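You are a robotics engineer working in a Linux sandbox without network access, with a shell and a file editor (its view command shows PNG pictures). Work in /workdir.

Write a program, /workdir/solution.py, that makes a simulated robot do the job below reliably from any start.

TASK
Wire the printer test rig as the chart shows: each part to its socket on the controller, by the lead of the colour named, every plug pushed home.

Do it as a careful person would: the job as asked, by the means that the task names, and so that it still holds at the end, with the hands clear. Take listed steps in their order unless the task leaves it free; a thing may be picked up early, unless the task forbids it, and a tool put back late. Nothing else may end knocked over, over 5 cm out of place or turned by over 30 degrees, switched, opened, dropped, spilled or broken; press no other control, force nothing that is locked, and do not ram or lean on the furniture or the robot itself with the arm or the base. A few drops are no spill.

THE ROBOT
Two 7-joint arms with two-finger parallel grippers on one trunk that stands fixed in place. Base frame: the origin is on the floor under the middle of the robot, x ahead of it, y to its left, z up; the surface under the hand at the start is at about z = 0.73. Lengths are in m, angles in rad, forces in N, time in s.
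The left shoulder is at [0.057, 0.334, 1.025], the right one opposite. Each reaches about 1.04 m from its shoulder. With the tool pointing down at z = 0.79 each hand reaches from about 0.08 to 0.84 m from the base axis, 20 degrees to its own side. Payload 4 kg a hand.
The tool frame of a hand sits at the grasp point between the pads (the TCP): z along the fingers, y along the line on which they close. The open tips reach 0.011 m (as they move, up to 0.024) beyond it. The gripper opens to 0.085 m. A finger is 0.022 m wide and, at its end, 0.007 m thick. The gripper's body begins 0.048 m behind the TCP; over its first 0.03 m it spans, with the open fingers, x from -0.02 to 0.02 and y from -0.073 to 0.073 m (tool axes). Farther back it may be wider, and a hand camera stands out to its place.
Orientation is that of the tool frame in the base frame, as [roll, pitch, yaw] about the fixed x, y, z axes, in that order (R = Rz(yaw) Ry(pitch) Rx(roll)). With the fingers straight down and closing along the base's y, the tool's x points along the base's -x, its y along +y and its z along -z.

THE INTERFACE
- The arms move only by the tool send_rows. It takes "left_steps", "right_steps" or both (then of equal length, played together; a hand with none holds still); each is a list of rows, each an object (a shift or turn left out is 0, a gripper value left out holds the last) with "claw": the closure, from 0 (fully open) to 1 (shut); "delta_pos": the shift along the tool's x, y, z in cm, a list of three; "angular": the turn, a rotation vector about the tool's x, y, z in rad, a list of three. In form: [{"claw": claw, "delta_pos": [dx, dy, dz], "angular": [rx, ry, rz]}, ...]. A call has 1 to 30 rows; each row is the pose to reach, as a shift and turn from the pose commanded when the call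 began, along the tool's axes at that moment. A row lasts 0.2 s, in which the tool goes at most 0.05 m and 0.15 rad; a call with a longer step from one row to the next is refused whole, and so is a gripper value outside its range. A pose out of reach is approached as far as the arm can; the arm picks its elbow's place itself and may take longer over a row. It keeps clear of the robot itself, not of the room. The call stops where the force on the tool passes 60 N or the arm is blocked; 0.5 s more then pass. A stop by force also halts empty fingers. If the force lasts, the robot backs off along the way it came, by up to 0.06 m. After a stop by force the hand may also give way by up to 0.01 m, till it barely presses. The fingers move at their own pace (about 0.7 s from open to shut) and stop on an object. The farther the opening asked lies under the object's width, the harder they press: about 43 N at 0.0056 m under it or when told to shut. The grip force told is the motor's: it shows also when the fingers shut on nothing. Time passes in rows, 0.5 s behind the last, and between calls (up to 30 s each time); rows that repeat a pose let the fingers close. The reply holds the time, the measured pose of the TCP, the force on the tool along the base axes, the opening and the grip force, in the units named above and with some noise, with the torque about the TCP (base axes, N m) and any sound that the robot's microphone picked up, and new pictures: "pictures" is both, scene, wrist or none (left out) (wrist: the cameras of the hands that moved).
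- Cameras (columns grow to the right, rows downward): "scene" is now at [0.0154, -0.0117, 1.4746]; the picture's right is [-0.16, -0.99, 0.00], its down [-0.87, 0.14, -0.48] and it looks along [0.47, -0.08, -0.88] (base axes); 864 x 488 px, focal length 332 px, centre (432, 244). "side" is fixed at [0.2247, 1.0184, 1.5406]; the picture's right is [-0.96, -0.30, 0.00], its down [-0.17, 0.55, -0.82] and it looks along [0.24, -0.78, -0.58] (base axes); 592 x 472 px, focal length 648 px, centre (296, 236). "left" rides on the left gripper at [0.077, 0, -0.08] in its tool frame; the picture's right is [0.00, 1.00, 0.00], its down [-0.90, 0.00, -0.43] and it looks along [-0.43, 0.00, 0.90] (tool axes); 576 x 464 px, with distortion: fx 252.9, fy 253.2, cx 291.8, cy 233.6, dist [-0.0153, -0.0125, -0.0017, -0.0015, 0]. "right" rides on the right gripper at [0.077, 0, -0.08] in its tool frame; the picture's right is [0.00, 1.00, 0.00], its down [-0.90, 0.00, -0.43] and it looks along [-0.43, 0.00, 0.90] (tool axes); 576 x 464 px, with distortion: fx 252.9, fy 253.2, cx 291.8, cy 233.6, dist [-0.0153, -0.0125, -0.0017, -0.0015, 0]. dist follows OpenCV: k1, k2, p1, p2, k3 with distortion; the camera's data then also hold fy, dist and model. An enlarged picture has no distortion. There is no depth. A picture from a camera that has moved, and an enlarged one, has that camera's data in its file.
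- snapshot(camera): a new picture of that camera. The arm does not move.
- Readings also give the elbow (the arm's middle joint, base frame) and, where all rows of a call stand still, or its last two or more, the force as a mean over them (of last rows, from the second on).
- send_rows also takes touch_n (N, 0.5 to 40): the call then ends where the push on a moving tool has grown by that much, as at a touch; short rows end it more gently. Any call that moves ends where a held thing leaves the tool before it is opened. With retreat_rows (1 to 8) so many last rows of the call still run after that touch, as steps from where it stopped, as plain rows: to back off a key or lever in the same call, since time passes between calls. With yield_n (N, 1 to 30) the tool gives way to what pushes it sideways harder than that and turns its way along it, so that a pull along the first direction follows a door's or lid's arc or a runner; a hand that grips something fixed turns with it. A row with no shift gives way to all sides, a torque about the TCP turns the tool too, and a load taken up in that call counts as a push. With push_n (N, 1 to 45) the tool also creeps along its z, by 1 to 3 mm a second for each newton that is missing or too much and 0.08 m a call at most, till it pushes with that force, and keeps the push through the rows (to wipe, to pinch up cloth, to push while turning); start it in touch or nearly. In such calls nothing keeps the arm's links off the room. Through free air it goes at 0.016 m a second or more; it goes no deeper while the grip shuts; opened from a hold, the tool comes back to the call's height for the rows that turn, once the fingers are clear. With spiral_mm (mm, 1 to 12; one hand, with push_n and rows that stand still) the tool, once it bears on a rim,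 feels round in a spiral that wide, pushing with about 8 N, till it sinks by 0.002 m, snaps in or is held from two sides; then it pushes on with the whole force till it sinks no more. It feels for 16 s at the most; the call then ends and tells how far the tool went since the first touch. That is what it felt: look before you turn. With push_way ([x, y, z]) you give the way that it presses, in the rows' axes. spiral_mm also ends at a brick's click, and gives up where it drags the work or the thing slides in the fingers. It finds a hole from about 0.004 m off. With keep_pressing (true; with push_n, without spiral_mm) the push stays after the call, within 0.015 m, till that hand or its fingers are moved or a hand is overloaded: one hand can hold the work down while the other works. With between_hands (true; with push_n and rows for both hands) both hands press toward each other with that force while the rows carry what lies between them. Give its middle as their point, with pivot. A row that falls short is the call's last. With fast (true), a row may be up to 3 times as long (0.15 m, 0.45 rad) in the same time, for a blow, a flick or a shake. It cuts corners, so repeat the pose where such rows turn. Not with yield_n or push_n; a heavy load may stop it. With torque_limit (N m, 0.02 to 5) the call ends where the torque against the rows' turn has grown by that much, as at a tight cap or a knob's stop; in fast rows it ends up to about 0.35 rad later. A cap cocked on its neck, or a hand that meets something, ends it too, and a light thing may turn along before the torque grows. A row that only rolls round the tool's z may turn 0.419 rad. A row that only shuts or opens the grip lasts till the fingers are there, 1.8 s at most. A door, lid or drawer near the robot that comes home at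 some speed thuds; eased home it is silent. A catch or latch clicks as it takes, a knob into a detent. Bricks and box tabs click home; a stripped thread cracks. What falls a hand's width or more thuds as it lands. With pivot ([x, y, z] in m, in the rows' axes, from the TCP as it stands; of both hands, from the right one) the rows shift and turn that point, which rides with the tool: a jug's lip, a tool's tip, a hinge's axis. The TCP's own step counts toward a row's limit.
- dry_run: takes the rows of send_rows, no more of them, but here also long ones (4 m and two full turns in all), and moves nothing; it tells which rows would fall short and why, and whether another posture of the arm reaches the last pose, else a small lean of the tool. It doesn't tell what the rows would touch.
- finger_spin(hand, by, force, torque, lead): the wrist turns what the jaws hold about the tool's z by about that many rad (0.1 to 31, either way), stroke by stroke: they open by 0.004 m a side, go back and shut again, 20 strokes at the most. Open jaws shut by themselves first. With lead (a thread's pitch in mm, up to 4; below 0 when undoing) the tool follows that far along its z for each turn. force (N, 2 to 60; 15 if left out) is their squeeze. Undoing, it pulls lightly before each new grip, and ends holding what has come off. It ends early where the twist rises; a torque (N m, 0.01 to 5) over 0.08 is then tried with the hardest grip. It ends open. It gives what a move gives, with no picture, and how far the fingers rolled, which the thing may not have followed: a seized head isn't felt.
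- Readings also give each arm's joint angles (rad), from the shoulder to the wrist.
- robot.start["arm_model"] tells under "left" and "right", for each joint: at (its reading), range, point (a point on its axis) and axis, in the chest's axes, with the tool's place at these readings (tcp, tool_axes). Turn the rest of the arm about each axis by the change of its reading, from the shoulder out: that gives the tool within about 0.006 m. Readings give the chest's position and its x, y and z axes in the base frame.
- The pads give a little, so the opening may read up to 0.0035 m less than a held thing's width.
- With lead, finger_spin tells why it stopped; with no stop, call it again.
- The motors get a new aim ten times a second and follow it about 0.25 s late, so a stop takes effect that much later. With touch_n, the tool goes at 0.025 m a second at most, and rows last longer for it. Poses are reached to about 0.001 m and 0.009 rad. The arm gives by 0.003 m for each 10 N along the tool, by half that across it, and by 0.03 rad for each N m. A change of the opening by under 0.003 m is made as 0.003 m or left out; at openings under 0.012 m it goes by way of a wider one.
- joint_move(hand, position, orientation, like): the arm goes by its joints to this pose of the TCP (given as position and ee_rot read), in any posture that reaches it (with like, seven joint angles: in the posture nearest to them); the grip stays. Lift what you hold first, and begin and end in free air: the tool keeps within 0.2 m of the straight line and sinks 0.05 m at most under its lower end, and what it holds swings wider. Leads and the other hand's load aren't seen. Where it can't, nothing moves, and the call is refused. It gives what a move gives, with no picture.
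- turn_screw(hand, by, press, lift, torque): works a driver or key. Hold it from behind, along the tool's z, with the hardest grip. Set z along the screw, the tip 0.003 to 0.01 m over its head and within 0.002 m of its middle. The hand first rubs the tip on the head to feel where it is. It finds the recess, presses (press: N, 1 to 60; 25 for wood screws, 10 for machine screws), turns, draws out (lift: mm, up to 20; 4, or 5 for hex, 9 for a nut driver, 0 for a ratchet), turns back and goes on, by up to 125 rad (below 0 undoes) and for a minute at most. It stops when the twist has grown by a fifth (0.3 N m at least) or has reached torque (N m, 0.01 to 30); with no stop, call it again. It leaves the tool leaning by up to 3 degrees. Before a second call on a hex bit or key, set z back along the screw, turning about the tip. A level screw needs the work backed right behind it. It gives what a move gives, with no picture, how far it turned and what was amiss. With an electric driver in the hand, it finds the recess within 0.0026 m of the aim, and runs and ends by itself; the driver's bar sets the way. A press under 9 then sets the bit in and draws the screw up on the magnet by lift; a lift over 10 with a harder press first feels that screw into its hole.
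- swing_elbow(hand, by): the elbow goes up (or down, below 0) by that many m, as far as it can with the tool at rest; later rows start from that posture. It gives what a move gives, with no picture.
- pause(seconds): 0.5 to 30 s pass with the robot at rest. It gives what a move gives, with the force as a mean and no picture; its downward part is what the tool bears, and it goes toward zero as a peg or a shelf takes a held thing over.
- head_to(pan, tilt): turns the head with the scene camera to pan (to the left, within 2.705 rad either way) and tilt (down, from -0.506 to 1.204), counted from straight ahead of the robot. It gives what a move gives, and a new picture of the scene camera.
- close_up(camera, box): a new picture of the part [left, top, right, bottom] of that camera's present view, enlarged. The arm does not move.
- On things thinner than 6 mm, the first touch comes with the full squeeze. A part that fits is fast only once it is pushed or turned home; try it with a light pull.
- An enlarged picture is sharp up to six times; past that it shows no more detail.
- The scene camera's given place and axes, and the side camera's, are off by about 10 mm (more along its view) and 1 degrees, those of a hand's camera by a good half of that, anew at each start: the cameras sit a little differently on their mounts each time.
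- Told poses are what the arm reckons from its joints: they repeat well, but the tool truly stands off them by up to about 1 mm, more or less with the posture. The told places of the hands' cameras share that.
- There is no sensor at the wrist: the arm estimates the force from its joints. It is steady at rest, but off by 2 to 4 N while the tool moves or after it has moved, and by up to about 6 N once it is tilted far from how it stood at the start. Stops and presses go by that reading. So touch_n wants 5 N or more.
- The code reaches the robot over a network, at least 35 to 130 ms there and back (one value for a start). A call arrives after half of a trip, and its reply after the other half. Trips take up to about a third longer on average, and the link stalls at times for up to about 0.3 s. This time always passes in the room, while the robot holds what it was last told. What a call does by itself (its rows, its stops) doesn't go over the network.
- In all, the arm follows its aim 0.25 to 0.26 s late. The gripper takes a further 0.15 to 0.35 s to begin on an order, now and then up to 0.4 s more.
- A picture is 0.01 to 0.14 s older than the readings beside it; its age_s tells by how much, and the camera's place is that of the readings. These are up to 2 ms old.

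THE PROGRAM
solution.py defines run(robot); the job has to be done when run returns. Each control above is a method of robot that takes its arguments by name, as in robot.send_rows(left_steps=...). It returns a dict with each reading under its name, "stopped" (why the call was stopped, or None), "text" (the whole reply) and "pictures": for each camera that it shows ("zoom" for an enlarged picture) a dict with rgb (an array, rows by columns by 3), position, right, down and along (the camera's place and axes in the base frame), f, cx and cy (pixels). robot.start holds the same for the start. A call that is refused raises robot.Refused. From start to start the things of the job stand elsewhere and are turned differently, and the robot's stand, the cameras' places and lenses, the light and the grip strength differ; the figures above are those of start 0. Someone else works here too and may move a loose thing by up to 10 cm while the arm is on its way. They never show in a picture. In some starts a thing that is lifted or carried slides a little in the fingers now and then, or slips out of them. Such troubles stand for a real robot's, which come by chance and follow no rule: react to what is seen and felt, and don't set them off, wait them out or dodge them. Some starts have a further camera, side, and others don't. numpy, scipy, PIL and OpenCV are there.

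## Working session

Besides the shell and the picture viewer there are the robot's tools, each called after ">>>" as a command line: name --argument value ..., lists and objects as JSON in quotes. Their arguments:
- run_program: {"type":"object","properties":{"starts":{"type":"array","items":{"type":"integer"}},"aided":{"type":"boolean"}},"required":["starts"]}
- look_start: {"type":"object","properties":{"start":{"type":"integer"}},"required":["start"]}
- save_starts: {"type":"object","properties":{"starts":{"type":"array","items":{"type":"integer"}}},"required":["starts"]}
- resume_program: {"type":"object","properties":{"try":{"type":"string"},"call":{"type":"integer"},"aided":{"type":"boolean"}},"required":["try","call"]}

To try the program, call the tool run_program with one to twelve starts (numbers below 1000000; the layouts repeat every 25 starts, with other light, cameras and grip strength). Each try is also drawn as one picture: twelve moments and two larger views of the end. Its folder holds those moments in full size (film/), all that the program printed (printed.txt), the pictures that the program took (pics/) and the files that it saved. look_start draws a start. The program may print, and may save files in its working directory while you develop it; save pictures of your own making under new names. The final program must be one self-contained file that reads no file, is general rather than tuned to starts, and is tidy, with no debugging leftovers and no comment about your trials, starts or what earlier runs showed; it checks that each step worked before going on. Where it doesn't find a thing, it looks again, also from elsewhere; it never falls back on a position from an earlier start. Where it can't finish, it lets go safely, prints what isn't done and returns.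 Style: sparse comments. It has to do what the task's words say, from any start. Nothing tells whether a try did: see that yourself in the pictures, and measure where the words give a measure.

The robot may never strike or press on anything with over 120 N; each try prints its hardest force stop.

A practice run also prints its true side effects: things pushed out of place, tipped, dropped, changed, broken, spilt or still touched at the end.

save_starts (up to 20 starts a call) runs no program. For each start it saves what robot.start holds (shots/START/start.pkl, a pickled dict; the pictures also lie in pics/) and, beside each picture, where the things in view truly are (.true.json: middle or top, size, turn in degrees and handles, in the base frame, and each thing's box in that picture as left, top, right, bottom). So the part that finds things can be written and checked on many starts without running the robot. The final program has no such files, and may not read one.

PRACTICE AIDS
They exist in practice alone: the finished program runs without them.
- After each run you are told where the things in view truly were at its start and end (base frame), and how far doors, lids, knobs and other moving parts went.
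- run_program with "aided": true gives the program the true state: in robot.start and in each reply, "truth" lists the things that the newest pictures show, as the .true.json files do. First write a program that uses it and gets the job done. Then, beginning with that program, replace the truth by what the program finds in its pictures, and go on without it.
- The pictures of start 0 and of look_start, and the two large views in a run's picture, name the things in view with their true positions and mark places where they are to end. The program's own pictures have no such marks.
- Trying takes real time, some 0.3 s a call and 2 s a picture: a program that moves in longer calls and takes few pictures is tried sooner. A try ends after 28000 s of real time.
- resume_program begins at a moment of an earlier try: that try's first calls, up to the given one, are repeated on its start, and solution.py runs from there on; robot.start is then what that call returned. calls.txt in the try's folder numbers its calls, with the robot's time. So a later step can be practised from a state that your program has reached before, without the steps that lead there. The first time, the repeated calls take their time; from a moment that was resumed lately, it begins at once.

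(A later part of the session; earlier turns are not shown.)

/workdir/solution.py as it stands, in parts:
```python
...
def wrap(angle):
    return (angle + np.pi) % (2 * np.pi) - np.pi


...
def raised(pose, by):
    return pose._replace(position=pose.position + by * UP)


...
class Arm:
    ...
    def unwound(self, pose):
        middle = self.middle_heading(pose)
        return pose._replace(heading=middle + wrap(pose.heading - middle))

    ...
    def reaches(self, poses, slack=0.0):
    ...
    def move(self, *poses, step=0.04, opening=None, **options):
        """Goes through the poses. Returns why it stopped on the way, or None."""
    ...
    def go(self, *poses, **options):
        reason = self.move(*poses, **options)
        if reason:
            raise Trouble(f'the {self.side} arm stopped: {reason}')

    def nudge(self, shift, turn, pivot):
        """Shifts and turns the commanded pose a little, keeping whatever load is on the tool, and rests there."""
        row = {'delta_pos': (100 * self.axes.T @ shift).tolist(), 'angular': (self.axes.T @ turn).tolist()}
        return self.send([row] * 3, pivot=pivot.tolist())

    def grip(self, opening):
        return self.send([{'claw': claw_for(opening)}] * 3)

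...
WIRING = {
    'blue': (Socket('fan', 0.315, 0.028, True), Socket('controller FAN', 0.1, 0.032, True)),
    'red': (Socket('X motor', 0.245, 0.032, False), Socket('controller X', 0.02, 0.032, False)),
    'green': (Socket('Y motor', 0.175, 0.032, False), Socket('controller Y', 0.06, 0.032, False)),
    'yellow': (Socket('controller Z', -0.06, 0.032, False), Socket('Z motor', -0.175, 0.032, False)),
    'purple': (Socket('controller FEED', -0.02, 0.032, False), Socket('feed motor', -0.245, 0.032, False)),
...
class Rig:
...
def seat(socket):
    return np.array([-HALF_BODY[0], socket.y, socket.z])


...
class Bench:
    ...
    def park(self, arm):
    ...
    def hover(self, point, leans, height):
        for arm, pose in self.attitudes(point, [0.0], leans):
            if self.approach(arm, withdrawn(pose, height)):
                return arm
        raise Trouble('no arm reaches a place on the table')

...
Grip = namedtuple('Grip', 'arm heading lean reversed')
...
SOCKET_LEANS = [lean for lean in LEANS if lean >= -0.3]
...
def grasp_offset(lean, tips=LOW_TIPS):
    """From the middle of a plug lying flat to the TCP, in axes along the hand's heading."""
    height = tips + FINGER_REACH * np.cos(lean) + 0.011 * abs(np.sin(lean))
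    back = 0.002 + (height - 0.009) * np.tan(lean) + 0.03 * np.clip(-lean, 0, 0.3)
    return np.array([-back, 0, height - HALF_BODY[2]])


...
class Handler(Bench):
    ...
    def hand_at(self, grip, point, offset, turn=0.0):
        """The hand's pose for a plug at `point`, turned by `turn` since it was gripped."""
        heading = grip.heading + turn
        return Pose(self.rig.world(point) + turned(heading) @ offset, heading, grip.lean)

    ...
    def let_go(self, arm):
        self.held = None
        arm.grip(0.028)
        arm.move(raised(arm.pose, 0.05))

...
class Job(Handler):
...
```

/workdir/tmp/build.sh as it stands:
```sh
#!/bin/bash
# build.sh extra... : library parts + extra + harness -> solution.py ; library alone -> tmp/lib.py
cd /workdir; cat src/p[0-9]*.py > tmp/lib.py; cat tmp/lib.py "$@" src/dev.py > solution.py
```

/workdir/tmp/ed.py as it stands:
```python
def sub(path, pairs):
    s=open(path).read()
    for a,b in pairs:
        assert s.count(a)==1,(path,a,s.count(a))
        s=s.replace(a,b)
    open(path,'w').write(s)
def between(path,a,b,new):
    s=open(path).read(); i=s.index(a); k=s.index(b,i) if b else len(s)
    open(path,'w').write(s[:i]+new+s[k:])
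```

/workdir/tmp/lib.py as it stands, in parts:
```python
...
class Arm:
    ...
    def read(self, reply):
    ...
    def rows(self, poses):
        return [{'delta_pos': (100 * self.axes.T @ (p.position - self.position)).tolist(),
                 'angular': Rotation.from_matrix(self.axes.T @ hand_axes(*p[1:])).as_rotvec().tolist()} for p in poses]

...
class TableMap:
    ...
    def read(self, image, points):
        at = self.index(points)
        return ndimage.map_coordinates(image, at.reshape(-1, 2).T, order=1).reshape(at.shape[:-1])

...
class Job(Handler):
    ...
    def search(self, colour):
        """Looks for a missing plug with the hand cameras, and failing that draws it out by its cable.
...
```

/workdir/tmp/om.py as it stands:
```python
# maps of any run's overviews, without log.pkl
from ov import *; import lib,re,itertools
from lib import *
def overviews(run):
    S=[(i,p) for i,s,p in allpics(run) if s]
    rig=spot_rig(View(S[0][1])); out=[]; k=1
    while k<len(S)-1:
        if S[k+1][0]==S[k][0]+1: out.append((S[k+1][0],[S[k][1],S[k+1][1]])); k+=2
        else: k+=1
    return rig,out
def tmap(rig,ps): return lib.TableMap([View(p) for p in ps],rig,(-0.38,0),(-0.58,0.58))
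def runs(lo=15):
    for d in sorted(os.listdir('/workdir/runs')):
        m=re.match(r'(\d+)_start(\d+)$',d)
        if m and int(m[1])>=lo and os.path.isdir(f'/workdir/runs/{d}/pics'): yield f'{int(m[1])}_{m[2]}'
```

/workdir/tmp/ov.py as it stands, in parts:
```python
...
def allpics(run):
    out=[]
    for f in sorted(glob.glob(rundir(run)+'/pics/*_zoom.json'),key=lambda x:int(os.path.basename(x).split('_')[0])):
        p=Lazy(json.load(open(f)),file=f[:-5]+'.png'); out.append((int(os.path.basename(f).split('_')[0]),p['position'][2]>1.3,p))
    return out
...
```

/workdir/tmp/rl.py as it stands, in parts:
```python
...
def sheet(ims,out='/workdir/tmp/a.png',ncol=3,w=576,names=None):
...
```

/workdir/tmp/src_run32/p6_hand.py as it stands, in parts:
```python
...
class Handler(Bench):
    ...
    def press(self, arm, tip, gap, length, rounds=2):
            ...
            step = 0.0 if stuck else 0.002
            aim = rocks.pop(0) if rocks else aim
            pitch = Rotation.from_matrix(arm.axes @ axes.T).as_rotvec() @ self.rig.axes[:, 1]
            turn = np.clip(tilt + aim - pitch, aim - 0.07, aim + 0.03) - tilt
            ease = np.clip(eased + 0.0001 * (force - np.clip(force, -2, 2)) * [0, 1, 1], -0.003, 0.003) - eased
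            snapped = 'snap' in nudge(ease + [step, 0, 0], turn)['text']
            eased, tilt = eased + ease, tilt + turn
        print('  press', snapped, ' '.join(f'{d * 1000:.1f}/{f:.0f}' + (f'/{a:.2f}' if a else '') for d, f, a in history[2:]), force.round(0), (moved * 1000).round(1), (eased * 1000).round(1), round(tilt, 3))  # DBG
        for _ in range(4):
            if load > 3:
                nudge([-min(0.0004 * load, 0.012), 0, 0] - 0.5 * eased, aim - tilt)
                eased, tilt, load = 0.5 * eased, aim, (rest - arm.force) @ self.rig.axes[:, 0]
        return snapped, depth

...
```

View /workdir/tmp/a.png

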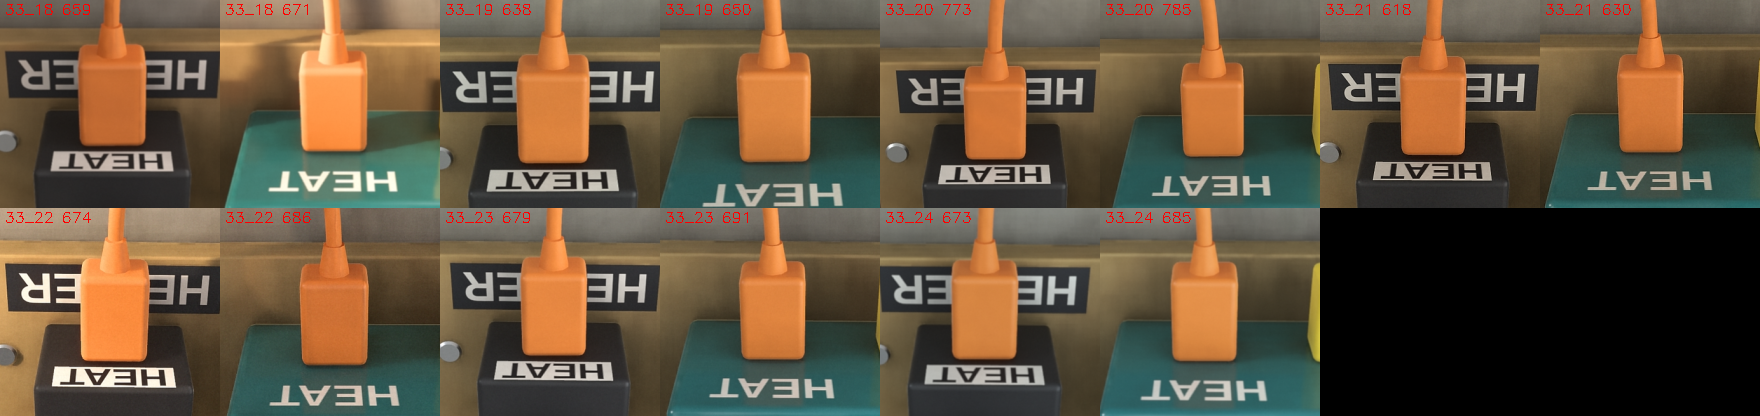

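>>> run_program --starts '[731,763,845,902,1009,1237]'

```text
start 731: the program ran to its end; ended at 1135 s after 723 calls; force stops 0; side effects: none; picture: runs/034_start731/film.png
truly, at the start (base frame, m): blue test lead middle [0.485, -0.153, 0.734]; blue lead plug middle [0.572, -0.082, 0.737], turned -68.0 degrees; blue lead plug middle [0.584, -0.165, 0.738], turned -71.0 degrees; red test lead middle [0.478, 0.018, 0.733]; red lead plug middle [0.581, 0.049, 0.737], turned -94.0 degrees; red lead plug middle [0.575, -0.027, 0.737], turned -94.0 degrees; green test lead middle [0.405, 0.328, 0.733]; green lead plug middle [0.512, 0.319, 0.737], turned -115.0 degrees; green lead plug middle [0.479, 0.25, 0.737], turned -115.0 degrees; yellow test lead middle [0.437, -0.31, 0.733]; yellow lead plug middle [0.542, -0.324, 0.737], turned -118.0 degrees; yellow lead plug middle [0.507, -0.391, 0.737], turned -118.0 degrees; purple test lead middle [0.497, -0.228, 0.734]; purple lead plug middle [0.598, -0.197, 0.737], turned -95.0 degrees; purple lead plug middle [0.595, -0.273, 0.737], turned -94.0 degrees; orange test lead middle [0.452, 0.197, 0.733]
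truly, at the end (base frame, m): blue test lead middle [0.603, 0.177, 0.755]; blue lead plug middle [0.678, 0.07, 0.762], turned -91.0 degrees; blue lead plug middle [0.678, 0.285, 0.758], turned -89.0 degrees; red test lead middle [0.598, 0.102, 0.745]; red lead plug middle [0.679, 0.214, 0.762], turned -89.0 degrees; red lead plug middle [0.679, -0.01, 0.762], turned -91.0 degrees; green test lead middle [0.593, 0.083, 0.749]; green lead plug middle [0.679, 0.03, 0.762], turned -90.0 degrees; green lead plug middle [0.678, 0.144, 0.762], turned -89.0 degrees; yellow test lead middle [0.596, -0.149, 0.748]; yellow lead plug middle [0.679, -0.205, 0.762], turned -91.0 degrees; yellow lead plug middle [0.679, -0.09, 0.762], turned -89.0 degrees; purple test lead middle [0.599, -0.163, 0.744]; purple lead plug middle [0.679, -0.05, 0.762], turned -89.0 degrees; purple lead plug middle [0.679, -0.275, 0.762], turned -91.0 degrees; orange test lead middle [0.601, -0.238, 0.755]
Setback: the fingers met something beside the blue plug
All six leads are wired and every plug is home.

start 763: the program ran to its end; ended at 984 s after 648 calls; force stops 0; side effects: none; picture: runs/034_start763/film.png
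truly, at the start (base frame, m): blue test lead middle [0.515, -0.071, 0.735]; blue lead plug middle [0.597, -0.004, 0.737], turned -73.0 degrees; blue lead plug middle [0.618, -0.076, 0.737], turned -73.0 degrees; red test lead middle [0.474, 0.102, 0.733]; red lead plug middle [0.574, 0.141, 0.737], turned -90.0 degrees; red lead plug middle [0.574, 0.065, 0.737], turned -90.0 degrees; green test lead middle [0.501, 0.353, 0.733]; green lead plug middle [0.576, 0.429, 0.737], turned -65.0 degrees; green lead plug middle [0.608, 0.359, 0.737], turned -65.0 degrees; yellow test lead middle [0.502, -0.351, 0.733]; yellow lead plug middle [0.592, -0.294, 0.737], turned -79.0 degrees; yellow lead plug middle [0.607, -0.368, 0.737], turned -79.0 degrees; purple test lead middle [0.507, -0.159, 0.734]; purple lead plug middle [0.611, -0.144, 0.737], turned -103.0 degrees; purple lead plug middle [0.598, -0.217, 0.737], turned -100.0 degrees; orange test lead middle [0.467, 0.243, 0.733]
truly, at the end (base frame, m): blue test lead middle [0.603, 0.227, 0.755]; blue lead plug middle [0.678, 0.12, 0.762], turned -90.0 degrees; blue lead plug middle [0.678, 0.335, 0.758], turned -90.0 degrees; red test lead middle [0.599, 0.152, 0.745]; red lead plug middle [0.68, 0.264, 0.762], turned -90.0 degrees; red lead plug middle [0.679, 0.04, 0.762], turned -90.0 degrees; green test lead middle [0.594, 0.134, 0.75]; green lead plug middle [0.679, 0.08, 0.762], turned -90.0 degrees; green lead plug middle [0.679, 0.194, 0.762], turned -90.0 degrees; yellow test lead middle [0.597, -0.099, 0.748]; yellow lead plug middle [0.679, -0.155, 0.762], turned -90.0 degrees; yellow lead plug middle [0.679, -0.04, 0.762], turned -90.0 degrees; purple test lead middle [0.599, -0.113, 0.744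]; purple lead plug middle [0.679, -0.001, 0.762], turned -89.0 degrees; purple lead plug middle [0.679, -0.225, 0.762], turned -91.0 degrees; orange test lead middle [0.601, -0.188, 0.755]
All six leads are wired and every plug is home.

start 845: the program ran to its end; ended at 1262 s after 821 calls; force stops 0; side effects: none; picture: runs/034_start845/film.png
truly, at the start (base frame, m): blue test lead middle [0.777, 0.104, 0.733]; blue lead plug middle [0.677, 0.071, 0.737], turned 88.0 degrees; blue lead plug middle [0.681, 0.147, 0.737], turned 88.0 degrees; red test lead middle [0.786, -0.048, 0.733]; red lead plug middle [0.68, -0.06, 0.737], turned 76.0 degrees; red lead plug middle [0.699, 0.014, 0.737], turned 76.0 degrees; green test lead middle [0.865, -0.228, 0.734]; green lead plug middle [0.812, -0.318, 0.737], turned 125.0 degrees; green lead plug middle [0.761, -0.26, 0.737], turned 130.0 degrees; yellow test lead middle [0.803, 0.323, 0.734]; yellow lead plug middle [0.702, 0.352, 0.737], turned 54.0 degrees; yellow lead plug middle [0.743, 0.413, 0.737], turned 53.0 degrees; purple test lead middle [0.811, 0.286, 0.733]; purple lead plug middle [0.721, 0.227, 0.737], turned 103.0 degrees; purple lead plug middle [0.708, 0.296, 0.737], turned 108.0 degrees; orange test lead middle [0.868, -0.199, 0.734]
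truly, at the end (base frame, m): blue test lead middle [0.698, -0.178, 0.756]; blue lead plug middle [0.622, -0.07, 0.762], turned 89.0 degrees; blue lead plug middle [0.623, -0.285, 0.759], turned 90.0 degrees; red test lead middle [0.702, -0.103, 0.745]; red lead plug middle [0.621, -0.215, 0.762], turned 90.0 degrees; red lead plug middle [0.621, 0.009, 0.762], turned 88.0 degrees; green test lead middle [0.705, -0.084, 0.749]; green lead plug middle [0.621, -0.03, 0.762], turned 89.0 degrees; green lead plug middle [0.621, -0.145, 0.762], turned 91.0 degrees; yellow test lead middle [0.705, 0.155, 0.752]; yellow lead plug middle [0.621, 0.205, 0.762], turned 88.0 degrees; yellow lead plug middle [0.621, 0.09, 0.762], turned 90.0 degrees; purple test lead middle [0.696, 0.161, 0.751]; purple lead plug middle [0.621, 0.275, 0.762], turned 90.0 degrees; purple lead plug middle [0.621, 0.05, 0.762], turned 90.0 degrees; orange test lead middle [0.699, 0.238, 0.754]
All six leads are wired and every plug is home.

start 902: the program ran to its end; ended at 1014 s after 663 calls; force stops 0; side effects: none; picture: runs/034_start902/film.png
truly, at the start (base frame, m): blue test lead middle [0.778, 0.159, 0.733]; blue lead plug middle [0.691, 0.1, 0.737], turned 103.0 degrees; blue lead plug middle [0.674, 0.174, 0.737], turned 103.0 degrees; red test lead middle [0.776, 0.008, 0.733]; red lead plug middle [0.673, -0.02, 0.737], turned 85.0 degrees; red lead plug middle [0.68, 0.055, 0.737], turned 85.0 degrees; green test lead middle [0.792, -0.27, 0.733]; green lead plug middle [0.694, -0.321, 0.737], turned 99.0 degrees; green lead plug middle [0.691, -0.233, 0.737], turned 91.0 degrees; yellow test lead middle [0.803, 0.41, 0.733]; yellow lead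 plug middle [0.704, 0.371, 0.737], turned 91.0 degrees; yellow lead plug middle [0.703, 0.447, 0.737], turned 91.0 degrees; purple test lead middle [0.758, 0.291, 0.733]; purple lead plug middle [0.657, 0.258, 0.737], turned 87.0 degrees; purple lead plug middle [0.66, 0.334, 0.737], turned 88.0 degrees; orange test lead middle [0.752, -0.152, 0.733]
truly, at the end (base frame, m): blue test lead middle [0.649, -0.128, 0.756]; blue lead plug middle [0.572, -0.02, 0.762], turned 89.0 degrees; blue lead plug middle [0.574, -0.235, 0.758], turned 90.0 degrees; red test lead middle [0.651, -0.052, 0.744]; red lead plug middle [0.571, -0.165, 0.762], turned 90.0 degrees; red lead plug middle [0.571, 0.06, 0.762], turned 89.0 degrees; green test lead middle [0.655, -0.034, 0.748]; green lead plug middle [0.571, 0.02, 0.762], turned 90.0 degrees; green lead plug middle [0.571, -0.095, 0.762], turned 90.0 degrees; yellow test lead middle [0.653, 0.198, 0.748]; yellow lead plug middle [0.571, 0.255, 0.762], turned 89.0 degrees; yellow lead plug middle [0.571, 0.14, 0.762], turned 91.0 degrees; purple test lead middle [0.651, 0.213, 0.744]; purple lead plug middle [0.571, 0.1, 0.762], turned 91.0 degrees; purple lead plug middle [0.571, 0.325, 0.762], turned 89.0 degrees; orange test lead middle [0.648, 0.287, 0.756]
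All six leads are wired and every plug is home.

start 1009: the program ran to its end; ended at 1046 s after 656 calls; force stops 0; side effects: none; picture: runs/034_start1009/film.png
truly, at the start (base frame, m): blue test lead middle [0.803, 0.085, 0.733]; blue lead plug middle [0.702, 0.058, 0.737], turned 84.0 degrees; blue lead plug middle [0.71, 0.134, 0.737], turned 84.0 degrees; red test lead middle [0.833, -0.017, 0.733]; red lead plug middle [0.74, -0.069, 0.737], turned 98.0 degrees; red lead plug middle [0.729, 0.006, 0.737], turned 98.0 degrees; green test lead middle [0.87, -0.275, 0.733]; green lead plug middle [0.771, -0.314, 0.737], turned 91.0 degrees; green lead plug middle [0.77, -0.238, 0.737], turned 91.0 degrees; yellow test lead middle [0.824, 0.367, 0.733]; yellow lead plug middle [0.731, 0.33, 0.737], turned 90.0 degrees; yellow lead plug middle [0.717, 0.392, 0.737], turned 91.0 degrees; purple test lead middle [0.814, 0.262, 0.733]; purple lead plug middle [0.731, 0.193, 0.737], turned 110.0 degrees; purple lead plug middle [0.709, 0.264, 0.737], turned 110.0 degrees; orange test lead middle [0.816, -0.168, 0.733]
truly, at the end (base frame, m): blue test lead middle [0.698, -0.178, 0.756]; blue lead plug middle [0.622, -0.07, 0.762], turned 89.0 degrees; blue lead plug middle [0.622, -0.285, 0.758], turned 91.0 degrees; red test lead middle [0.702, -0.102, 0.745]; red lead plug middle [0.621, -0.215, 0.762], turned 91.0 degrees; red lead plug middle [0.621, 0.01, 0.762], turned 90.0 degrees; green test lead middle [0.705, -0.084, 0.747]; green lead plug middle [0.621, -0.03, 0.762], turned 90.0 degrees; green lead plug middle [0.621, -0.145, 0.762], turned 90.0 degrees; yellow test lead middle [0.703, 0.148, 0.748]; yellow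 lead plug middle [0.621, 0.205, 0.762], turned 89.0 degrees; yellow lead plug middle [0.621, 0.09, 0.762], turned 90.0 degrees; purple test lead middle [0.701, 0.163, 0.744]; purple lead plug middle [0.621, 0.05, 0.762], turned 91.0 degrees; purple lead plug middle [0.621, 0.275, 0.762], turned 89.0 degrees; orange test lead middle [0.699, 0.237, 0.755]
All six leads are wired and every plug is home.

start 1237: the program ran to its end; ended at 1022 s after 661 calls; force stops 0; side effects: none; picture: runs/034_start1237/film.png
truly, at the start (base frame, m): blue test lead middle [0.825, 0.11, 0.733]; blue lead plug middle [0.744, 0.044, 0.737], turned 108.0 degrees; blue lead plug middle [0.72, 0.116, 0.737], turned 108.0 degrees; red test lead middle [0.809, -0.021, 0.733]; red lead plug middle [0.716, -0.074, 0.737], turned 99.0 degrees; red lead plug middle [0.704, 0.001, 0.737], turned 99.0 degrees; green test lead middle [0.861, -0.35, 0.733]; green lead plug middle [0.755, -0.338, 0.737], turned 63.0 degrees; green lead plug middle [0.789, -0.27, 0.737], turned 63.0 degrees; yellow test lead middle [0.848, 0.322, 0.733]; yellow lead plug middle [0.743, 0.298, 0.737], turned 82.0 degrees; yellow lead plug middle [0.754, 0.373, 0.737], turned 82.0 degrees; purple test lead middle [0.777, 0.25, 0.733]; purple lead plug middle [0.681, 0.219, 0.737], turned 94.0 degrees; purple lead plug middle [0.676, 0.295, 0.737], turned 94.0 degrees; orange test lead middle [0.795, -0.214, 0.733]
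truly, at the end (base frame, m): blue test lead middle [0.698, -0.177, 0.755]; blue lead plug middle [0.622, -0.07, 0.762], turned 90.0 degrees; blue lead plug middle [0.623, -0.285, 0.758], turned 90.0 degrees; red test lead middle [0.701, -0.103, 0.745]; red lead plug middle [0.621, -0.215, 0.762], turned 90.0 degrees; red lead plug middle [0.621, 0.01, 0.762], turned 90.0 degrees; green test lead middle [0.706, -0.084, 0.75]; green lead plug middle [0.621, -0.03, 0.762], turned 90.0 degrees; green lead plug middle [0.621, -0.145, 0.762], turned 90.0 degrees; yellow test lead middle [0.703, 0.149, 0.748]; yellow lead plug middle [0.621, 0.205, 0.762], turned 90.0 degrees; yellow lead plug middle [0.621, 0.09, 0.762], turned 90.0 degrees; purple test lead middle [0.7, 0.158, 0.744]; purple lead plug middle [0.621, 0.05, 0.762], turned 90.0 degrees; purple lead plug middle [0.621, 0.275, 0.762], turned 90.0 degrees; orange test lead middle [0.699, 0.24, 0.756]
All six leads are wired and every plug is home.
```

```bash
cd /workdir/tmp; grep -h "^  press" ../runs/02[0-9]*/out.txt ../runs/03*/out.txt | awk '{print $2}' | sort | uniq -c
python3 - <<'EOF'
import glob,re,numpy as np,collections
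G=collections.defaultdict(list); rows=[]
for f in sorted(glob.glob('/workdir/runs/0[23]*/out.txt')):
    L=open(f).read().split('\n'); last=None
    for l in L:
        if l.startswith('  press'): last=l
        elif l.startswith('  gap') and last:
            m=re.match(r'  gap (.*) (\S+) (\S+) (\S+)$',l); name=m[1]; rd=any(k in name for k in('fan','FAN','heater','HEAT'))
            G[(rd,last.split()[1])].append(float(m[2]))
            if rd and float(m[2])>1.2 or last.split()[1]=='False': rows.append((f.split('/')[-2],name,m[2],last[:170]))
            last=None
for k,v in G.items(): print(k,len(v),np.percentile(v,[0,5,25,50,75,95,100]).round(1))
for r in rows[-24:]: print(*r)
EOF
grep -h "snap" ../runs/032_start601/out.txt | head -3; head -c 600 ../runs/034_start902/calls.txt
```

```text
     24 False
    498 True
(False, 'True') 332 [-2.  -1.  -0.5 -0.3  0.   0.8  9.3]
(False, 'False') 12 [ 2.   4.3  8.1  8.6  9.1  9.8 10. ]
(True, 'True') 166 [-2.3 -1.5 -0.8 -0.4  0.1  0.8  2. ]
(True, 'False') 1 [12.7 12.7 12.7 12.7 12.7 12.7 12.7]
021_start11 Y motor 2.0   press False 2.1/1 4.3/1 6.3/1 6.4/5 6.4/9 6.3/13 6.4/16 6.3/20 6.0/18/0.05 5.2/21/0.10 4.9/21/0.15 5.4/20/0.10 6.1/19/0.05 6.4/17 7.1/17/-0.05 7.5/20/-0.10 6.8/23/-0.05
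021_start27 heater 2.0   press True 1.1/4 1.9/6 2.6/9 3.3/10 3.8/11 4.4/14 5.1/18 8.1/15 [-15.  -2.  -1.] [10.1 -0.5 -0.1] [ 0.  -0.1 -0.2] -0.033
021_start55 controller FAN 12.7   press False 2.3/-2 4.5/-1 5.7/1 5.6/5 5.6/10 5.8/12 5.7/14 5.7/18 5.8/21 5.9/25 5.9/29 6.7/31 7.5/32 8.9/33 10.6/32 12.3/31 15.2/30 17.8/27 19.7/24 19.8/27 20.0/30 20.1
023_start181 controller X 9.3   press False 4.1/8 4.2/12 4.1/16 4.1/18 [-18.  -4.   5.] [0.  0.2 0.2] [ 0.  -0.2  0.4] -0.014
023_start181 controller X 7.9   press False 3.9/8 3.8/11 4.0/16 4.0/18 3.8/18/0.05 3.6/16/0.10 3.5/18/0.15 4.2/15/0.10 5.2/17/0.05 5.5/18 6.2/17/-0.05 6.4/18/-0.10 6.5/16/-0.05 6.3/15 6.3/20 [-20.  -3
023_start181 controller X 8.8   press False 5.1/8 5.1/11 5.2/15 5.2/19 5.5/17/0.05 5.5/17/0.10 5.5/17/0.15 5.6/16/0.10 5.7/18/0.05 5.8/17 6.1/18/-0.05 6.5/18/-0.10 6.8/16/-0.05 7.1/23 7.1/25 7.2/27 7.
023_start181 Z motor 9.7   press False 3.7/9 3.8/12 4.0/16 4.0/20 [-20.  -2.   7.] [ 0.2  0.3 -0.1] [ 0.  -0.   0.9] -0.02
023_start181 Z motor 8.4   press False 3.4/8 3.4/11 3.4/16 3.3/20 3.8/19/0.05 3.5/19/0.10 2.9/19/0.15 3.9/17/0.10 4.6/18/0.05 5.2/15 5.5/20/-0.05 5.9/20/-0.10 6.2/17/-0.05 6.2/18 [-18.  -2.   1.]
023_start181 Z motor 8.9   press False 4.6/9 4.8/13 4.7/18 4.8/17/0.05 4.9/17/0.10 4.6/18/0.15 5.2/16/0.10 5.0/18/0.05 5.6/19 5.7/16/-0.05 6.0/17/-0.10 6.2/17/-0.05 6.3/18 [-18.  -0.   1.] [ 1.7 
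023_start181 controller Z 10.0   press False 4.2/8 4.2/12 4.3/16 [-16.  -2.   5.] [ 0.1 -0.  -0. ] [0.  0.  0.1] -0.013
023_start181 controller Z 8.4   press False 3.1/7 3.0/11 3.2/14 3.6/18 3.7/17/0.05 3.5/17/0.10 3.3/17/0.15 3.8/15/0.10 4.5/20/0.05 5.1/18 5.5/18/-0.05 5.7/17/-0.10 6.0/16/-0.05 6.0/14 6.0/18 [-18.  -1
023_start181 controller Z 9.0   press False 4.6/9 4.7/13 4.7/17 4.5/16/0.05 4.4/19/0.10 4.4/21/0.15 4.9/15/0.10 4.8/20/0.05 5.1/20 5.6/17/-0.05 5.8/19/-0.10 6.2/19/-0.05 6.2/18 [-18.  -2.   1.] [ 1.6 
023_start181 controller FEED 8.2   press False 4.5/8 4.6/12 4.6/15 4.6/18 [-18.  -6.   4.] [ 0.2  0.2 -0.2] [ 0.  -0.6  0.2] -0.017
023_start181 controller FEED 6.2   press False 4.8/9 4.9/12 5.0/15 5.0/17 4.9/17/0.05 4.9/18/0.10 4.6/16/0.15 5.3/18/0.10 6.0/17/0.05 6.6/19 6.8/19/-0.05 7.2/24/-0.10 7.3/26/-0.05 7.8/27 7.8/31 7.9/33 8.
023_start261 heater 1.5   press True 1.6/1 2.6/6 3.3/8 4.4/11 4.8/13 5.6/15 8.9/14 [-14.  -0.   1.] [10.9 -0.4 -1.3] [ 0.  -0.   0.1] -0.017
032_start614 heater 1.8   press True 2.0/2 3.0/4 3.6/6 4.2/10 5.4/12 5.7/14 6.7/18 9.9/15 [-15.  -2.   5.] [11.9 -0.7  0.2] [0.  0.  1.2] -0.018
   # 114 send_rows heard: snap
   # 150 send_rows heard: snap
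   # 187 send_rows heard: snap
1 1.0 s send_rows
2 4.1 s joint_move
3 5.0 s send_rows
4 8.1 s joint_move
5 9.2 s head_to
6 9.3 s close_up
7 9.5 s dry_run
8 13.7 s send_rows
9 13.7 s close_up
10 14.1 s dry_run
11 16.0 s send_rows
12 16.1 s close_up
13 16.1 s dry_run
14 19.2 s send_rows
15 19.3 s close_up
16 19.4 s dry_run
17 21.5 s send_rows
18 21.6 s close_up
19 21.6 s dry_run
20 23.0 s send_rows
21 23.0 s close_up
22 27.4 s send_rows
23 27.4 s dry_run
24 31.8 s send_rows
25 31.8 s close_up
26 32.1 s dry_run
27 34.1 s send_rows
28 34.1 s close_up
29 34.2 s dry_run
30 37.3 s send_rows
31 37.4 s close_up
32 37.4 s dry_run
33 
```

```bash
cd /workdir/tmp; cat > q12.py <<'EOF'
from om import *
ims=[];names=[]
for s in sys.argv[1:]:
    H=[(i,p) for i,sc,p in allpics(s) if not sc][-24:]
    for k in (23,1,7):
        im=H[k][1]['rgb']; h,w=im.shape[:2]; ims.append(im[h//6:h-h//8,w//5:w-w//5]); names.append(f'{s} {H[k][0]}')
sheet(ims,ncol=6,w=280,names=names)
EOF
python3 q12.py 34_731 34_763 34_845 34_902 34_1009 34_1237
```

```text
(no output)
```

View /workdir/tmp/a.png

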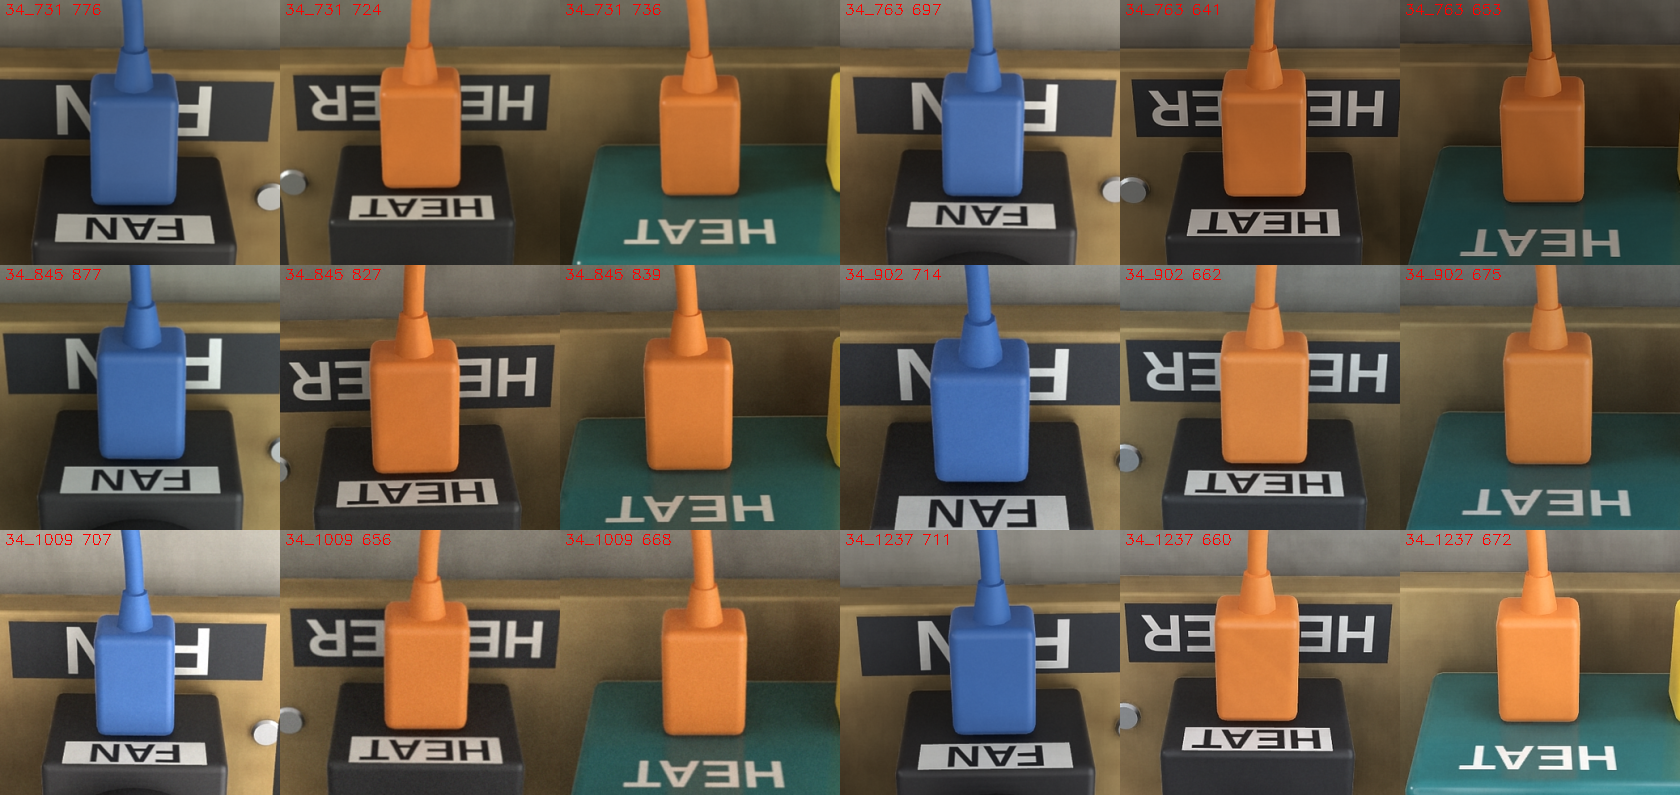

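```bash
cd /workdir; cp solution.py tmp/final_run33.py; cat > tmp/t32.py <<'EOF'

def probe(robot, moves):
    first = robot.snapshot(camera='scene')
    robot.start = {**robot.start, **first, 'pictures': dict(first['pictures'])}
    for c in ('left', 'right'): robot.start['pictures'].update(robot.snapshot(camera=c)['pictures'])
    j = Job(robot); j.rig = Rig(0.56, 0.08, np.pi)
    for a in j.arms:
        a.heading = a.unwound(a.pose).heading; a.read(robot.start)
    socket = WIRING['blue'][0]
    arm = j.hover(seat(socket) + [-0.01, 0, 0.02], SOCKET_LEANS, 0.055)
    turn = wrap(j.rig.heading - arm.heading)
    takes = [j.hand_at(Grip(arm, arm.heading, v, False), seat(socket), grasp_offset(v), turn) for v in SOCKET_LEANS]
    take = next(p for p in takes if arm.reaches([raised(p, 0.04), p]))
    arm.go(raised(take, 0.04), opening=0.028); arm.grip(0.028); arm.move(take, touch_n=8); arm.grip(0.0)
    p0, f0 = arm.position, arm.force
    for d in moves:
        r = arm.nudge(j.rig.axes @ [d, 0, 0], np.zeros(3), np.zeros(3))
        print('probe', d, ((arm.position - p0) @ j.rig.axes * 1000).round(1), ((arm.force - f0) @ j.rig.axes).round(1), 'snap' in r['text'])
    j.let_go(arm); j.park(arm)

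def run(robot):
    probe(robot, [0.001] * 10 + [-0.002] * 4)
EOF
bash tmp/build.sh tmp/t32.py; tail -2 runs/034_start902/calls.txt
```

```text
662 1010.0 s close_up
663 1014.5 s send_rows
```

>>> resume_program --try "runs/034_start902" --call 663

```text
start 902: the program ran to its end; ended at 1048 s after 27 calls; force stops 0; side effects: none; picture: runs/035_start902/film.png
truly, at the start (base frame, m): blue test lead middle [0.778, 0.159, 0.733]; blue lead plug middle [0.691, 0.1, 0.737], turned 103.0 degrees; blue lead plug middle [0.674, 0.174, 0.737], turned 103.0 degrees; red test lead middle [0.776, 0.008, 0.733]; red lead plug middle [0.673, -0.02, 0.737], turned 85.0 degrees; red lead plug middle [0.68, 0.055, 0.737], turned 85.0 degrees; green test lead middle [0.792, -0.27, 0.733]; green lead plug middle [0.694, -0.321, 0.737], turned 99.0 degrees; green lead plug middle [0.691, -0.233, 0.737], turned 91.0 degrees; yellow test lead middle [0.803, 0.41, 0.733]; yellow lead plug middle [0.704, 0.371, 0.737], turned 91.0 degrees; yellow lead plug middle [0.703, 0.447, 0.737], turned 91.0 degrees; purple test lead middle [0.758, 0.291, 0.733]; purple lead plug middle [0.657, 0.258, 0.737], turned 87.0 degrees; purple lead plug middle [0.66, 0.334, 0.737], turned 88.0 degrees; orange test lead middle [0.752, -0.152, 0.733]
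truly, at the end (base frame, m): blue test lead middle [0.648, -0.128, 0.756]; blue lead plug middle [0.572, -0.02, 0.762], turned 89.0 degrees; blue lead plug middle [0.573, -0.235, 0.758], turned 90.0 degrees; red test lead middle [0.651, -0.052, 0.745]; red lead plug middle [0.571, -0.165, 0.762], turned 90.0 degrees; red lead plug middle [0.571, 0.06, 0.762], turned 89.0 degrees; green test lead middle [0.655, -0.034, 0.748]; green lead plug middle [0.571, 0.02, 0.762], turned 90.0 degrees; green lead plug middle [0.571, -0.095, 0.762], turned 90.0 degrees; yellow test lead middle [0.653, 0.198, 0.748]; yellow lead plug middle [0.571, 0.255, 0.762], turned 89.0 degrees; yellow lead plug middle [0.571, 0.14, 0.762], turned 91.0 degrees; purple test lead middle [0.651, 0.213, 0.744]; purple lead plug middle [0.571, 0.1, 0.762], turned 91.0 degrees; purple lead plug middle [0.571, 0.325, 0.762], turned 89.0 degrees; orange test lead middle [0.648, 0.287, 0.756]
probe -0.002 [ 1.1 -0.1  0.4] [-1.6  0.4  0.1] False
```

```bash
cd /workdir; cp tmp/final_run33.py solution.py; d=$(ls -d runs/035*); grep -E "probe|Error|Trouble|heard" $d/out.txt
```

```text
probe 0.001 [0.1 0.  0.1] [-1.8  0.2 -0. ] False
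probe 0.001 [0.1 0.  0.1] [-3.1  0.2 -0.1] False
probe 0.001 [0.2 0.  0.2] [-4.6  0.  -0.1] False
probe 0.001 [0.2 0.  0.3] [-6.4 -0.2 -0.1] False
probe 0.001 [0.3 0.  0.3] [-8.3 -0.3 -0.1] False
probe 0.001 [0.4 0.1 0.4] [-10.   -0.5  -0.1] False
probe 0.001 [0.5 0.1 0.5] [-11.4  -0.5  -0.1] False
probe 0.001 [0.6 0.1 0.5] [-12.8  -0.6  -0.1] False
probe 0.001 [0.6 0.1 0.5] [-14.3  -0.7  -0.3] False
probe 0.001 [1.5 0.  0.8] [-14.4  -0.6  -0.6] False
probe -0.002 [1.4 0.  0.7] [-10.8  -0.4  -0.1] False
probe -0.002 [1.3 0.  0.6] [-8.5 -0.3 -0.1] False
probe -0.002 [1.2 0.  0.5] [-5.  -0.   0.1] False
probe -0.002 [ 1.1 -0.1  0.4] [-1.6  0.4  0.1] False
```

```bash
cd /workdir/tmp; cat > x.py <<'EOF'
from ed import *
sub('/workdir/src/p6_hand.py',[
("""        for _ in range(4):
            if load > 3:
""","""        for _ in range(3):  # the snap comes a little before the plug bottoms
            if snapped and load < 38:
                nudge([0.002, 0, 0], 0.0)
                load = (rest - arm.force) @ self.rig.axes[:, 0]
                print('  onward', round(((arm.position + arm.axes @ pivot - tip) @ self.rig.axes)[0] * 1000 - gap * 1000 - depth * 1000, 1), round(load))  # DBG
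        for _ in range(4):
            if load > 3:
""")])
EOF
python3 x.py; cd ..; bash tmp/build.sh; grep -h "^  press True" runs/0[23]*/out.txt | python3 -c "
import sys,re,numpy as np
v=[float(re.search(r'\[ *(\S+)',l)[1]) for l in sys.stdin]; print(np.percentile(-np.array(v),[0,5,25,50,75,95,100]))"
```

```text
[-4.  9. 12. 15. 18. 23. 38.]
```

>>> run_program --starts '[902,27,614]'

```text
start 902: the program ran to its end; ended at 1104 s after 736 calls; force stops 0; side effects: none; picture: runs/036_start902/film.png
truly, at the start (base frame, m): blue test lead middle [0.778, 0.159, 0.733]; blue lead plug middle [0.691, 0.1, 0.737], turned 103.0 degrees; blue lead plug middle [0.674, 0.174, 0.737], turned 103.0 degrees; red test lead middle [0.776, 0.008, 0.733]; red lead plug middle [0.673, -0.02, 0.737], turned 85.0 degrees; red lead plug middle [0.68, 0.055, 0.737], turned 85.0 degrees; green test lead middle [0.792, -0.27, 0.733]; green lead plug middle [0.694, -0.321, 0.737], turned 99.0 degrees; green lead plug middle [0.691, -0.233, 0.737], turned 91.0 degrees; yellow test lead middle [0.803, 0.41, 0.733]; yellow lead plug middle [0.704, 0.371, 0.737], turned 91.0 degrees; yellow lead plug middle [0.703, 0.447, 0.737], turned 91.0 degrees; purple test lead middle [0.758, 0.291, 0.733]; purple lead plug middle [0.657, 0.258, 0.737], turned 87.0 degrees; purple lead plug middle [0.66, 0.334, 0.737], turned 88.0 degrees; orange test lead middle [0.752, -0.152, 0.733]
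truly, at the end (base frame, m): blue test lead middle [0.648, -0.128, 0.756]; blue lead plug middle [0.572, -0.02, 0.762], turned 89.0 degrees; blue lead plug middle [0.572, -0.235, 0.758], turned 90.0 degrees; red test lead middle [0.651, -0.053, 0.745]; red lead plug middle [0.571, -0.165, 0.762], turned 90.0 degrees; red lead plug middle [0.571, 0.06, 0.762], turned 89.0 degrees; green test lead middle [0.655, -0.034, 0.749]; green lead plug middle [0.571, 0.02, 0.762], turned 90.0 degrees; green lead plug middle [0.571, -0.095, 0.762], turned 91.0 degrees; yellow test lead middle [0.653, 0.198, 0.748]; yellow lead plug middle [0.571, 0.255, 0.762], turned 89.0 degrees; yellow lead plug middle [0.571, 0.14, 0.762], turned 90.0 degrees; purple test lead middle [0.651, 0.213, 0.744]; purple lead plug middle [0.571, 0.1, 0.762], turned 91.0 degrees; purple lead plug middle [0.571, 0.325, 0.762], turned 89.0 degrees; orange test lead middle [0.649, 0.287, 0.755]
seated 12 proud 0 setbacks 0 steps 20

start 27: the program ran to its end; ended at 1171 s after 753 calls; force stops 0; side effects: none; picture: runs/036_start27/film.png
truly, at the start (base frame, m): blue test lead middle [0.778, 0.159, 0.733]; blue lead plug middle [0.691, 0.1, 0.737], turned 103.0 degrees; blue lead plug middle [0.674, 0.174, 0.737], turned 103.0 degrees; red test lead middle [0.776, 0.008, 0.733]; red lead plug middle [0.673, -0.02, 0.737], turned 85.0 degrees; red lead plug middle [0.68, 0.055, 0.737], turned 85.0 degrees; green test lead middle [0.792, -0.27, 0.733]; green lead plug middle [0.694, -0.321, 0.737], turned 99.0 degrees; green lead plug middle [0.691, -0.233, 0.737], turned 91.0 degrees; yellow test lead middle [0.803, 0.41, 0.733]; yellow lead plug middle [0.704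, 0.371, 0.737], turned 91.0 degrees; yellow lead plug middle [0.703, 0.447, 0.737], turned 91.0 degrees; purple test lead middle [0.758, 0.291, 0.733]; purple lead plug middle [0.657, 0.258, 0.737], turned 87.0 degrees; purple lead plug middle [0.66, 0.334, 0.737], turned 88.0 degrees; orange test lead middle [0.752, -0.152, 0.733]
truly, at the end (base frame, m): blue test lead middle [0.648, -0.128, 0.755]; blue lead plug middle [0.573, -0.02, 0.762], turned 89.0 degrees; blue lead plug middle [0.572, -0.235, 0.758], turned 90.0 degrees; red test lead middle [0.651, -0.053, 0.744]; red lead plug middle [0.571, -0.165, 0.762], turned 90.0 degrees; red lead plug middle [0.571, 0.06, 0.762], turned 89.0 degrees; green test lead middle [0.655, -0.034, 0.747]; green lead plug middle [0.571, 0.02, 0.762], turned 90.0 degrees; green lead plug middle [0.571, -0.095, 0.762], turned 90.0 degrees; yellow test lead middle [0.653, 0.198, 0.748]; yellow lead plug middle [0.571, 0.255, 0.762], turned 89.0 degrees; yellow lead plug middle [0.571, 0.14, 0.762], turned 90.0 degrees; purple test lead middle [0.65, 0.213, 0.744]; purple lead plug middle [0.571, 0.1, 0.762], turned 90.0 degrees; purple lead plug middle [0.571, 0.325, 0.762], turned 90.0 degrees; orange test lead middle [0.649, 0.288, 0.755]
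seated 12 proud 0 setbacks 1 steps 21

start 614: the program ran to its end; ended at 1035 s after 682 calls; force stops 0; side effects: none; picture: runs/036_start614/film.png
truly, at the start (base frame, m): blue test lead middle [0.51, -0.166, 0.733]; blue lead plug middle [0.599, -0.11, 0.737], turned -79.0 degrees; blue lead plug middle [0.613, -0.185, 0.737], turned -79.0 degrees; red test lead middle [0.498, -0.02, 0.733]; red lead plug middle [0.59, 0.036, 0.737], turned -79.0 degrees; red lead plug middle [0.604, -0.039, 0.737], turned -79.0 degrees; green test lead middle [0.433, 0.131, 0.733]; green lead plug middle [0.507, 0.208, 0.737], turned -66.0 degrees; green lead plug middle [0.54, 0.139, 0.737], turned -64.0 degrees; yellow test lead middle [0.453, -0.414, 0.733]; yellow lead plug middle [0.558, -0.398, 0.737], turned -102.0 degrees; yellow lead plug middle [0.543, -0.472, 0.737], turned -102.0 degrees; purple test lead middle [0.474, -0.314, 0.733]; purple lead plug middle [0.548, -0.237, 0.737], turned -64.0 degrees; purple lead plug middle [0.581, -0.305, 0.737], turned -64.0 degrees; orange test lead middle [0.529, 0.154, 0.733]
truly, at the end (base frame, m): blue test lead middle [0.603, 0.127, 0.755]; blue lead plug middle [0.678, 0.02, 0.762], turned -90.0 degrees; blue lead plug middle [0.678, 0.235, 0.758], turned -90.0 degrees; red test lead middle [0.599, 0.053, 0.745]; red lead plug middle [0.679, 0.165, 0.762], turned -90.0 degrees; red lead plug middle [0.679, -0.06, 0.762], turned -90.0 degrees; green test lead middle [0.594, 0.034, 0.75]; green lead plug middle [0.679, -0.02, 0.762], turned -90.0 degrees; green lead plug middle [0.679, 0.095, 0.762], turned -90.0 degrees; yellow test lead middle [0.597, -0.199, 0.748]; yellow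 lead plug middle [0.679, -0.255, 0.762], turned -90.0 degrees; yellow lead plug middle [0.679, -0.14, 0.762], turned -90.0 degrees; purple test lead middle [0.599, -0.212, 0.745]; purple lead plug middle [0.679, -0.1, 0.762], turned -89.0 degrees; purple lead plug middle [0.679, -0.325, 0.762], turned -90.0 degrees; orange test lead middle [0.601, -0.288, 0.755]
seated 12 proud 0 setbacks 0 steps 19
```

```bash
cd /workdir; for d in runs/036*; do echo $d; grep -E "^  (press|onward|gap)|TROUBLE" $d/out.txt | awk '/press/{printf "\n%s", $2; next} /onward/{printf " %s/%s", $2,$3; next} /gap/{ if(!(seen[$2 $3]++)) printf "  %s", $0; next} {print}' | cut -c1-100; echo; done
```

```text
runs/036_start27

True 0.4/26 0.5/28 0.5/31    gap controller X -0.2 -0.5 0.94TROUBLE the red plug slipped out of the 

True 0.0/14 0.1/17 0.1/21    gap X motor -0.4 0.1 0.93
True 0.0/21 -0.0/25 0.0/28    gap Y motor -0.6 -0.1 0.93
True 1.1/17 1.0/20 1.1/23    gap controller Y -0.2 0.0 0.89
True 0.0/26 0.0/29 0.2/32    gap controller FAN -0.9 -0.3 0.94
True -0.0/19 0.1/22 0.0/26    gap fan -1.4 -0.3 0.89
True -0.0/14 -0.0/17 -0.0/20    gap feed motor -0.1 0.1 0.92
True -0.0/19 -0.0/22 -0.1/26    gap controller FEED -0.6 -0.5 0.92
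True 0.0/21 0.1/24 0.1/27    gap Z motor 0.1 -0.4 0.89
True 0.0/21 -0.0/25 -0.0/28    gap controller Z -0.3 -0.5 0.86
True 0.1/16 0.1/19 0.1/23    gap controller HEAT -0.4 -0.3 0.82
True 0.9/15 0.9/18 0.9/22    gap heater 0.3 -0.1 0.79    gap heater 0.0 -0.2 0.77    gap fan -1.3 -0

runs/036_start614

True -0.0/24 -0.0/28 -0.0/32    gap controller X -1.1 0.2 0.94
True 0.0/15 0.1/20 0.0/24    gap X motor -1.5 -0.6 0.92
True 0.1/23 0.1/27 0.1/31    gap controller FAN -0.4 -0.4 0.93
True 0.0/27 0.1/30 0.1/35    gap fan -2.4 -0.3 0.84
True 0.1/18 0.0/22 0.0/26    gap controller FEED -1.2 -0.3 0.92
True 0.1/20 0.1/25 0.1/29    gap feed motor 0.6 -0.2 0.92
True 0.1/16 0.0/20 0.0/25    gap Z motor 0.0 -0.2 0.84
True -0.0/17 -0.0/22 0.0/26    gap controller Z -0.6 0.2 0.83
True 0.6/12 0.5/17 0.6/22    gap controller HEAT -0.6 -0.2 0.86
True 0.0/18 0.1/23 -0.0/27    gap heater 0.7 -0.7 0.77
True 0.0/12 0.1/17 0.0/22    gap Y motor -0.8 -0.3 0.92
True 0.2/19 0.3/23 0.3/27    gap controller Y -0.1 -0.7 0.90    gap heater 1.1 -0.4 0.77    gap fan 

runs/036_start902

True 0.0/19 -0.0/22 -0.0/26    gap controller X -1.2 -0.4 0.94
True 0.0/17 0.0/20 0.0/24    gap X motor -0.8 0.1 0.93
True 0.0/19 -0.1/22 -0.1/25    gap Y motor -0.6 0.3 0.92
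True 0.0/22 -0.0/25 0.0/28    gap controller Y 0.3 0.1 0.90
True -0.0/14 -0.0/17 0.0/20    gap controller FAN -1.8 -0.4 0.92
True 1.2/12 1.2/15 1.2/19    gap fan -2.0 0.1 0.88
True 0.1/12 0.1/16 0.2/19    gap feed motor 0.0 -0.4 0.92
True 0.1/24 0.0/27 0.1/30    gap controller FEED -1.0 -0.6 0.92
True -0.0/15 0.0/19 0.0/21    gap Z motor -0.3 -0.4 0.87
True -0.0/19 0.0/22 -0.0/25    gap controller Z -0.7 -0.5 0.85
True -0.0/26 -0.0/29 -0.1/31    gap controller HEAT -0.5 0.2 0.85
True -0.0/21 0.1/24 -0.0/27    gap heater 0.2 -0.4 0.82    gap heater 0.4 -0.1 0.82    gap fan -1.7 
```

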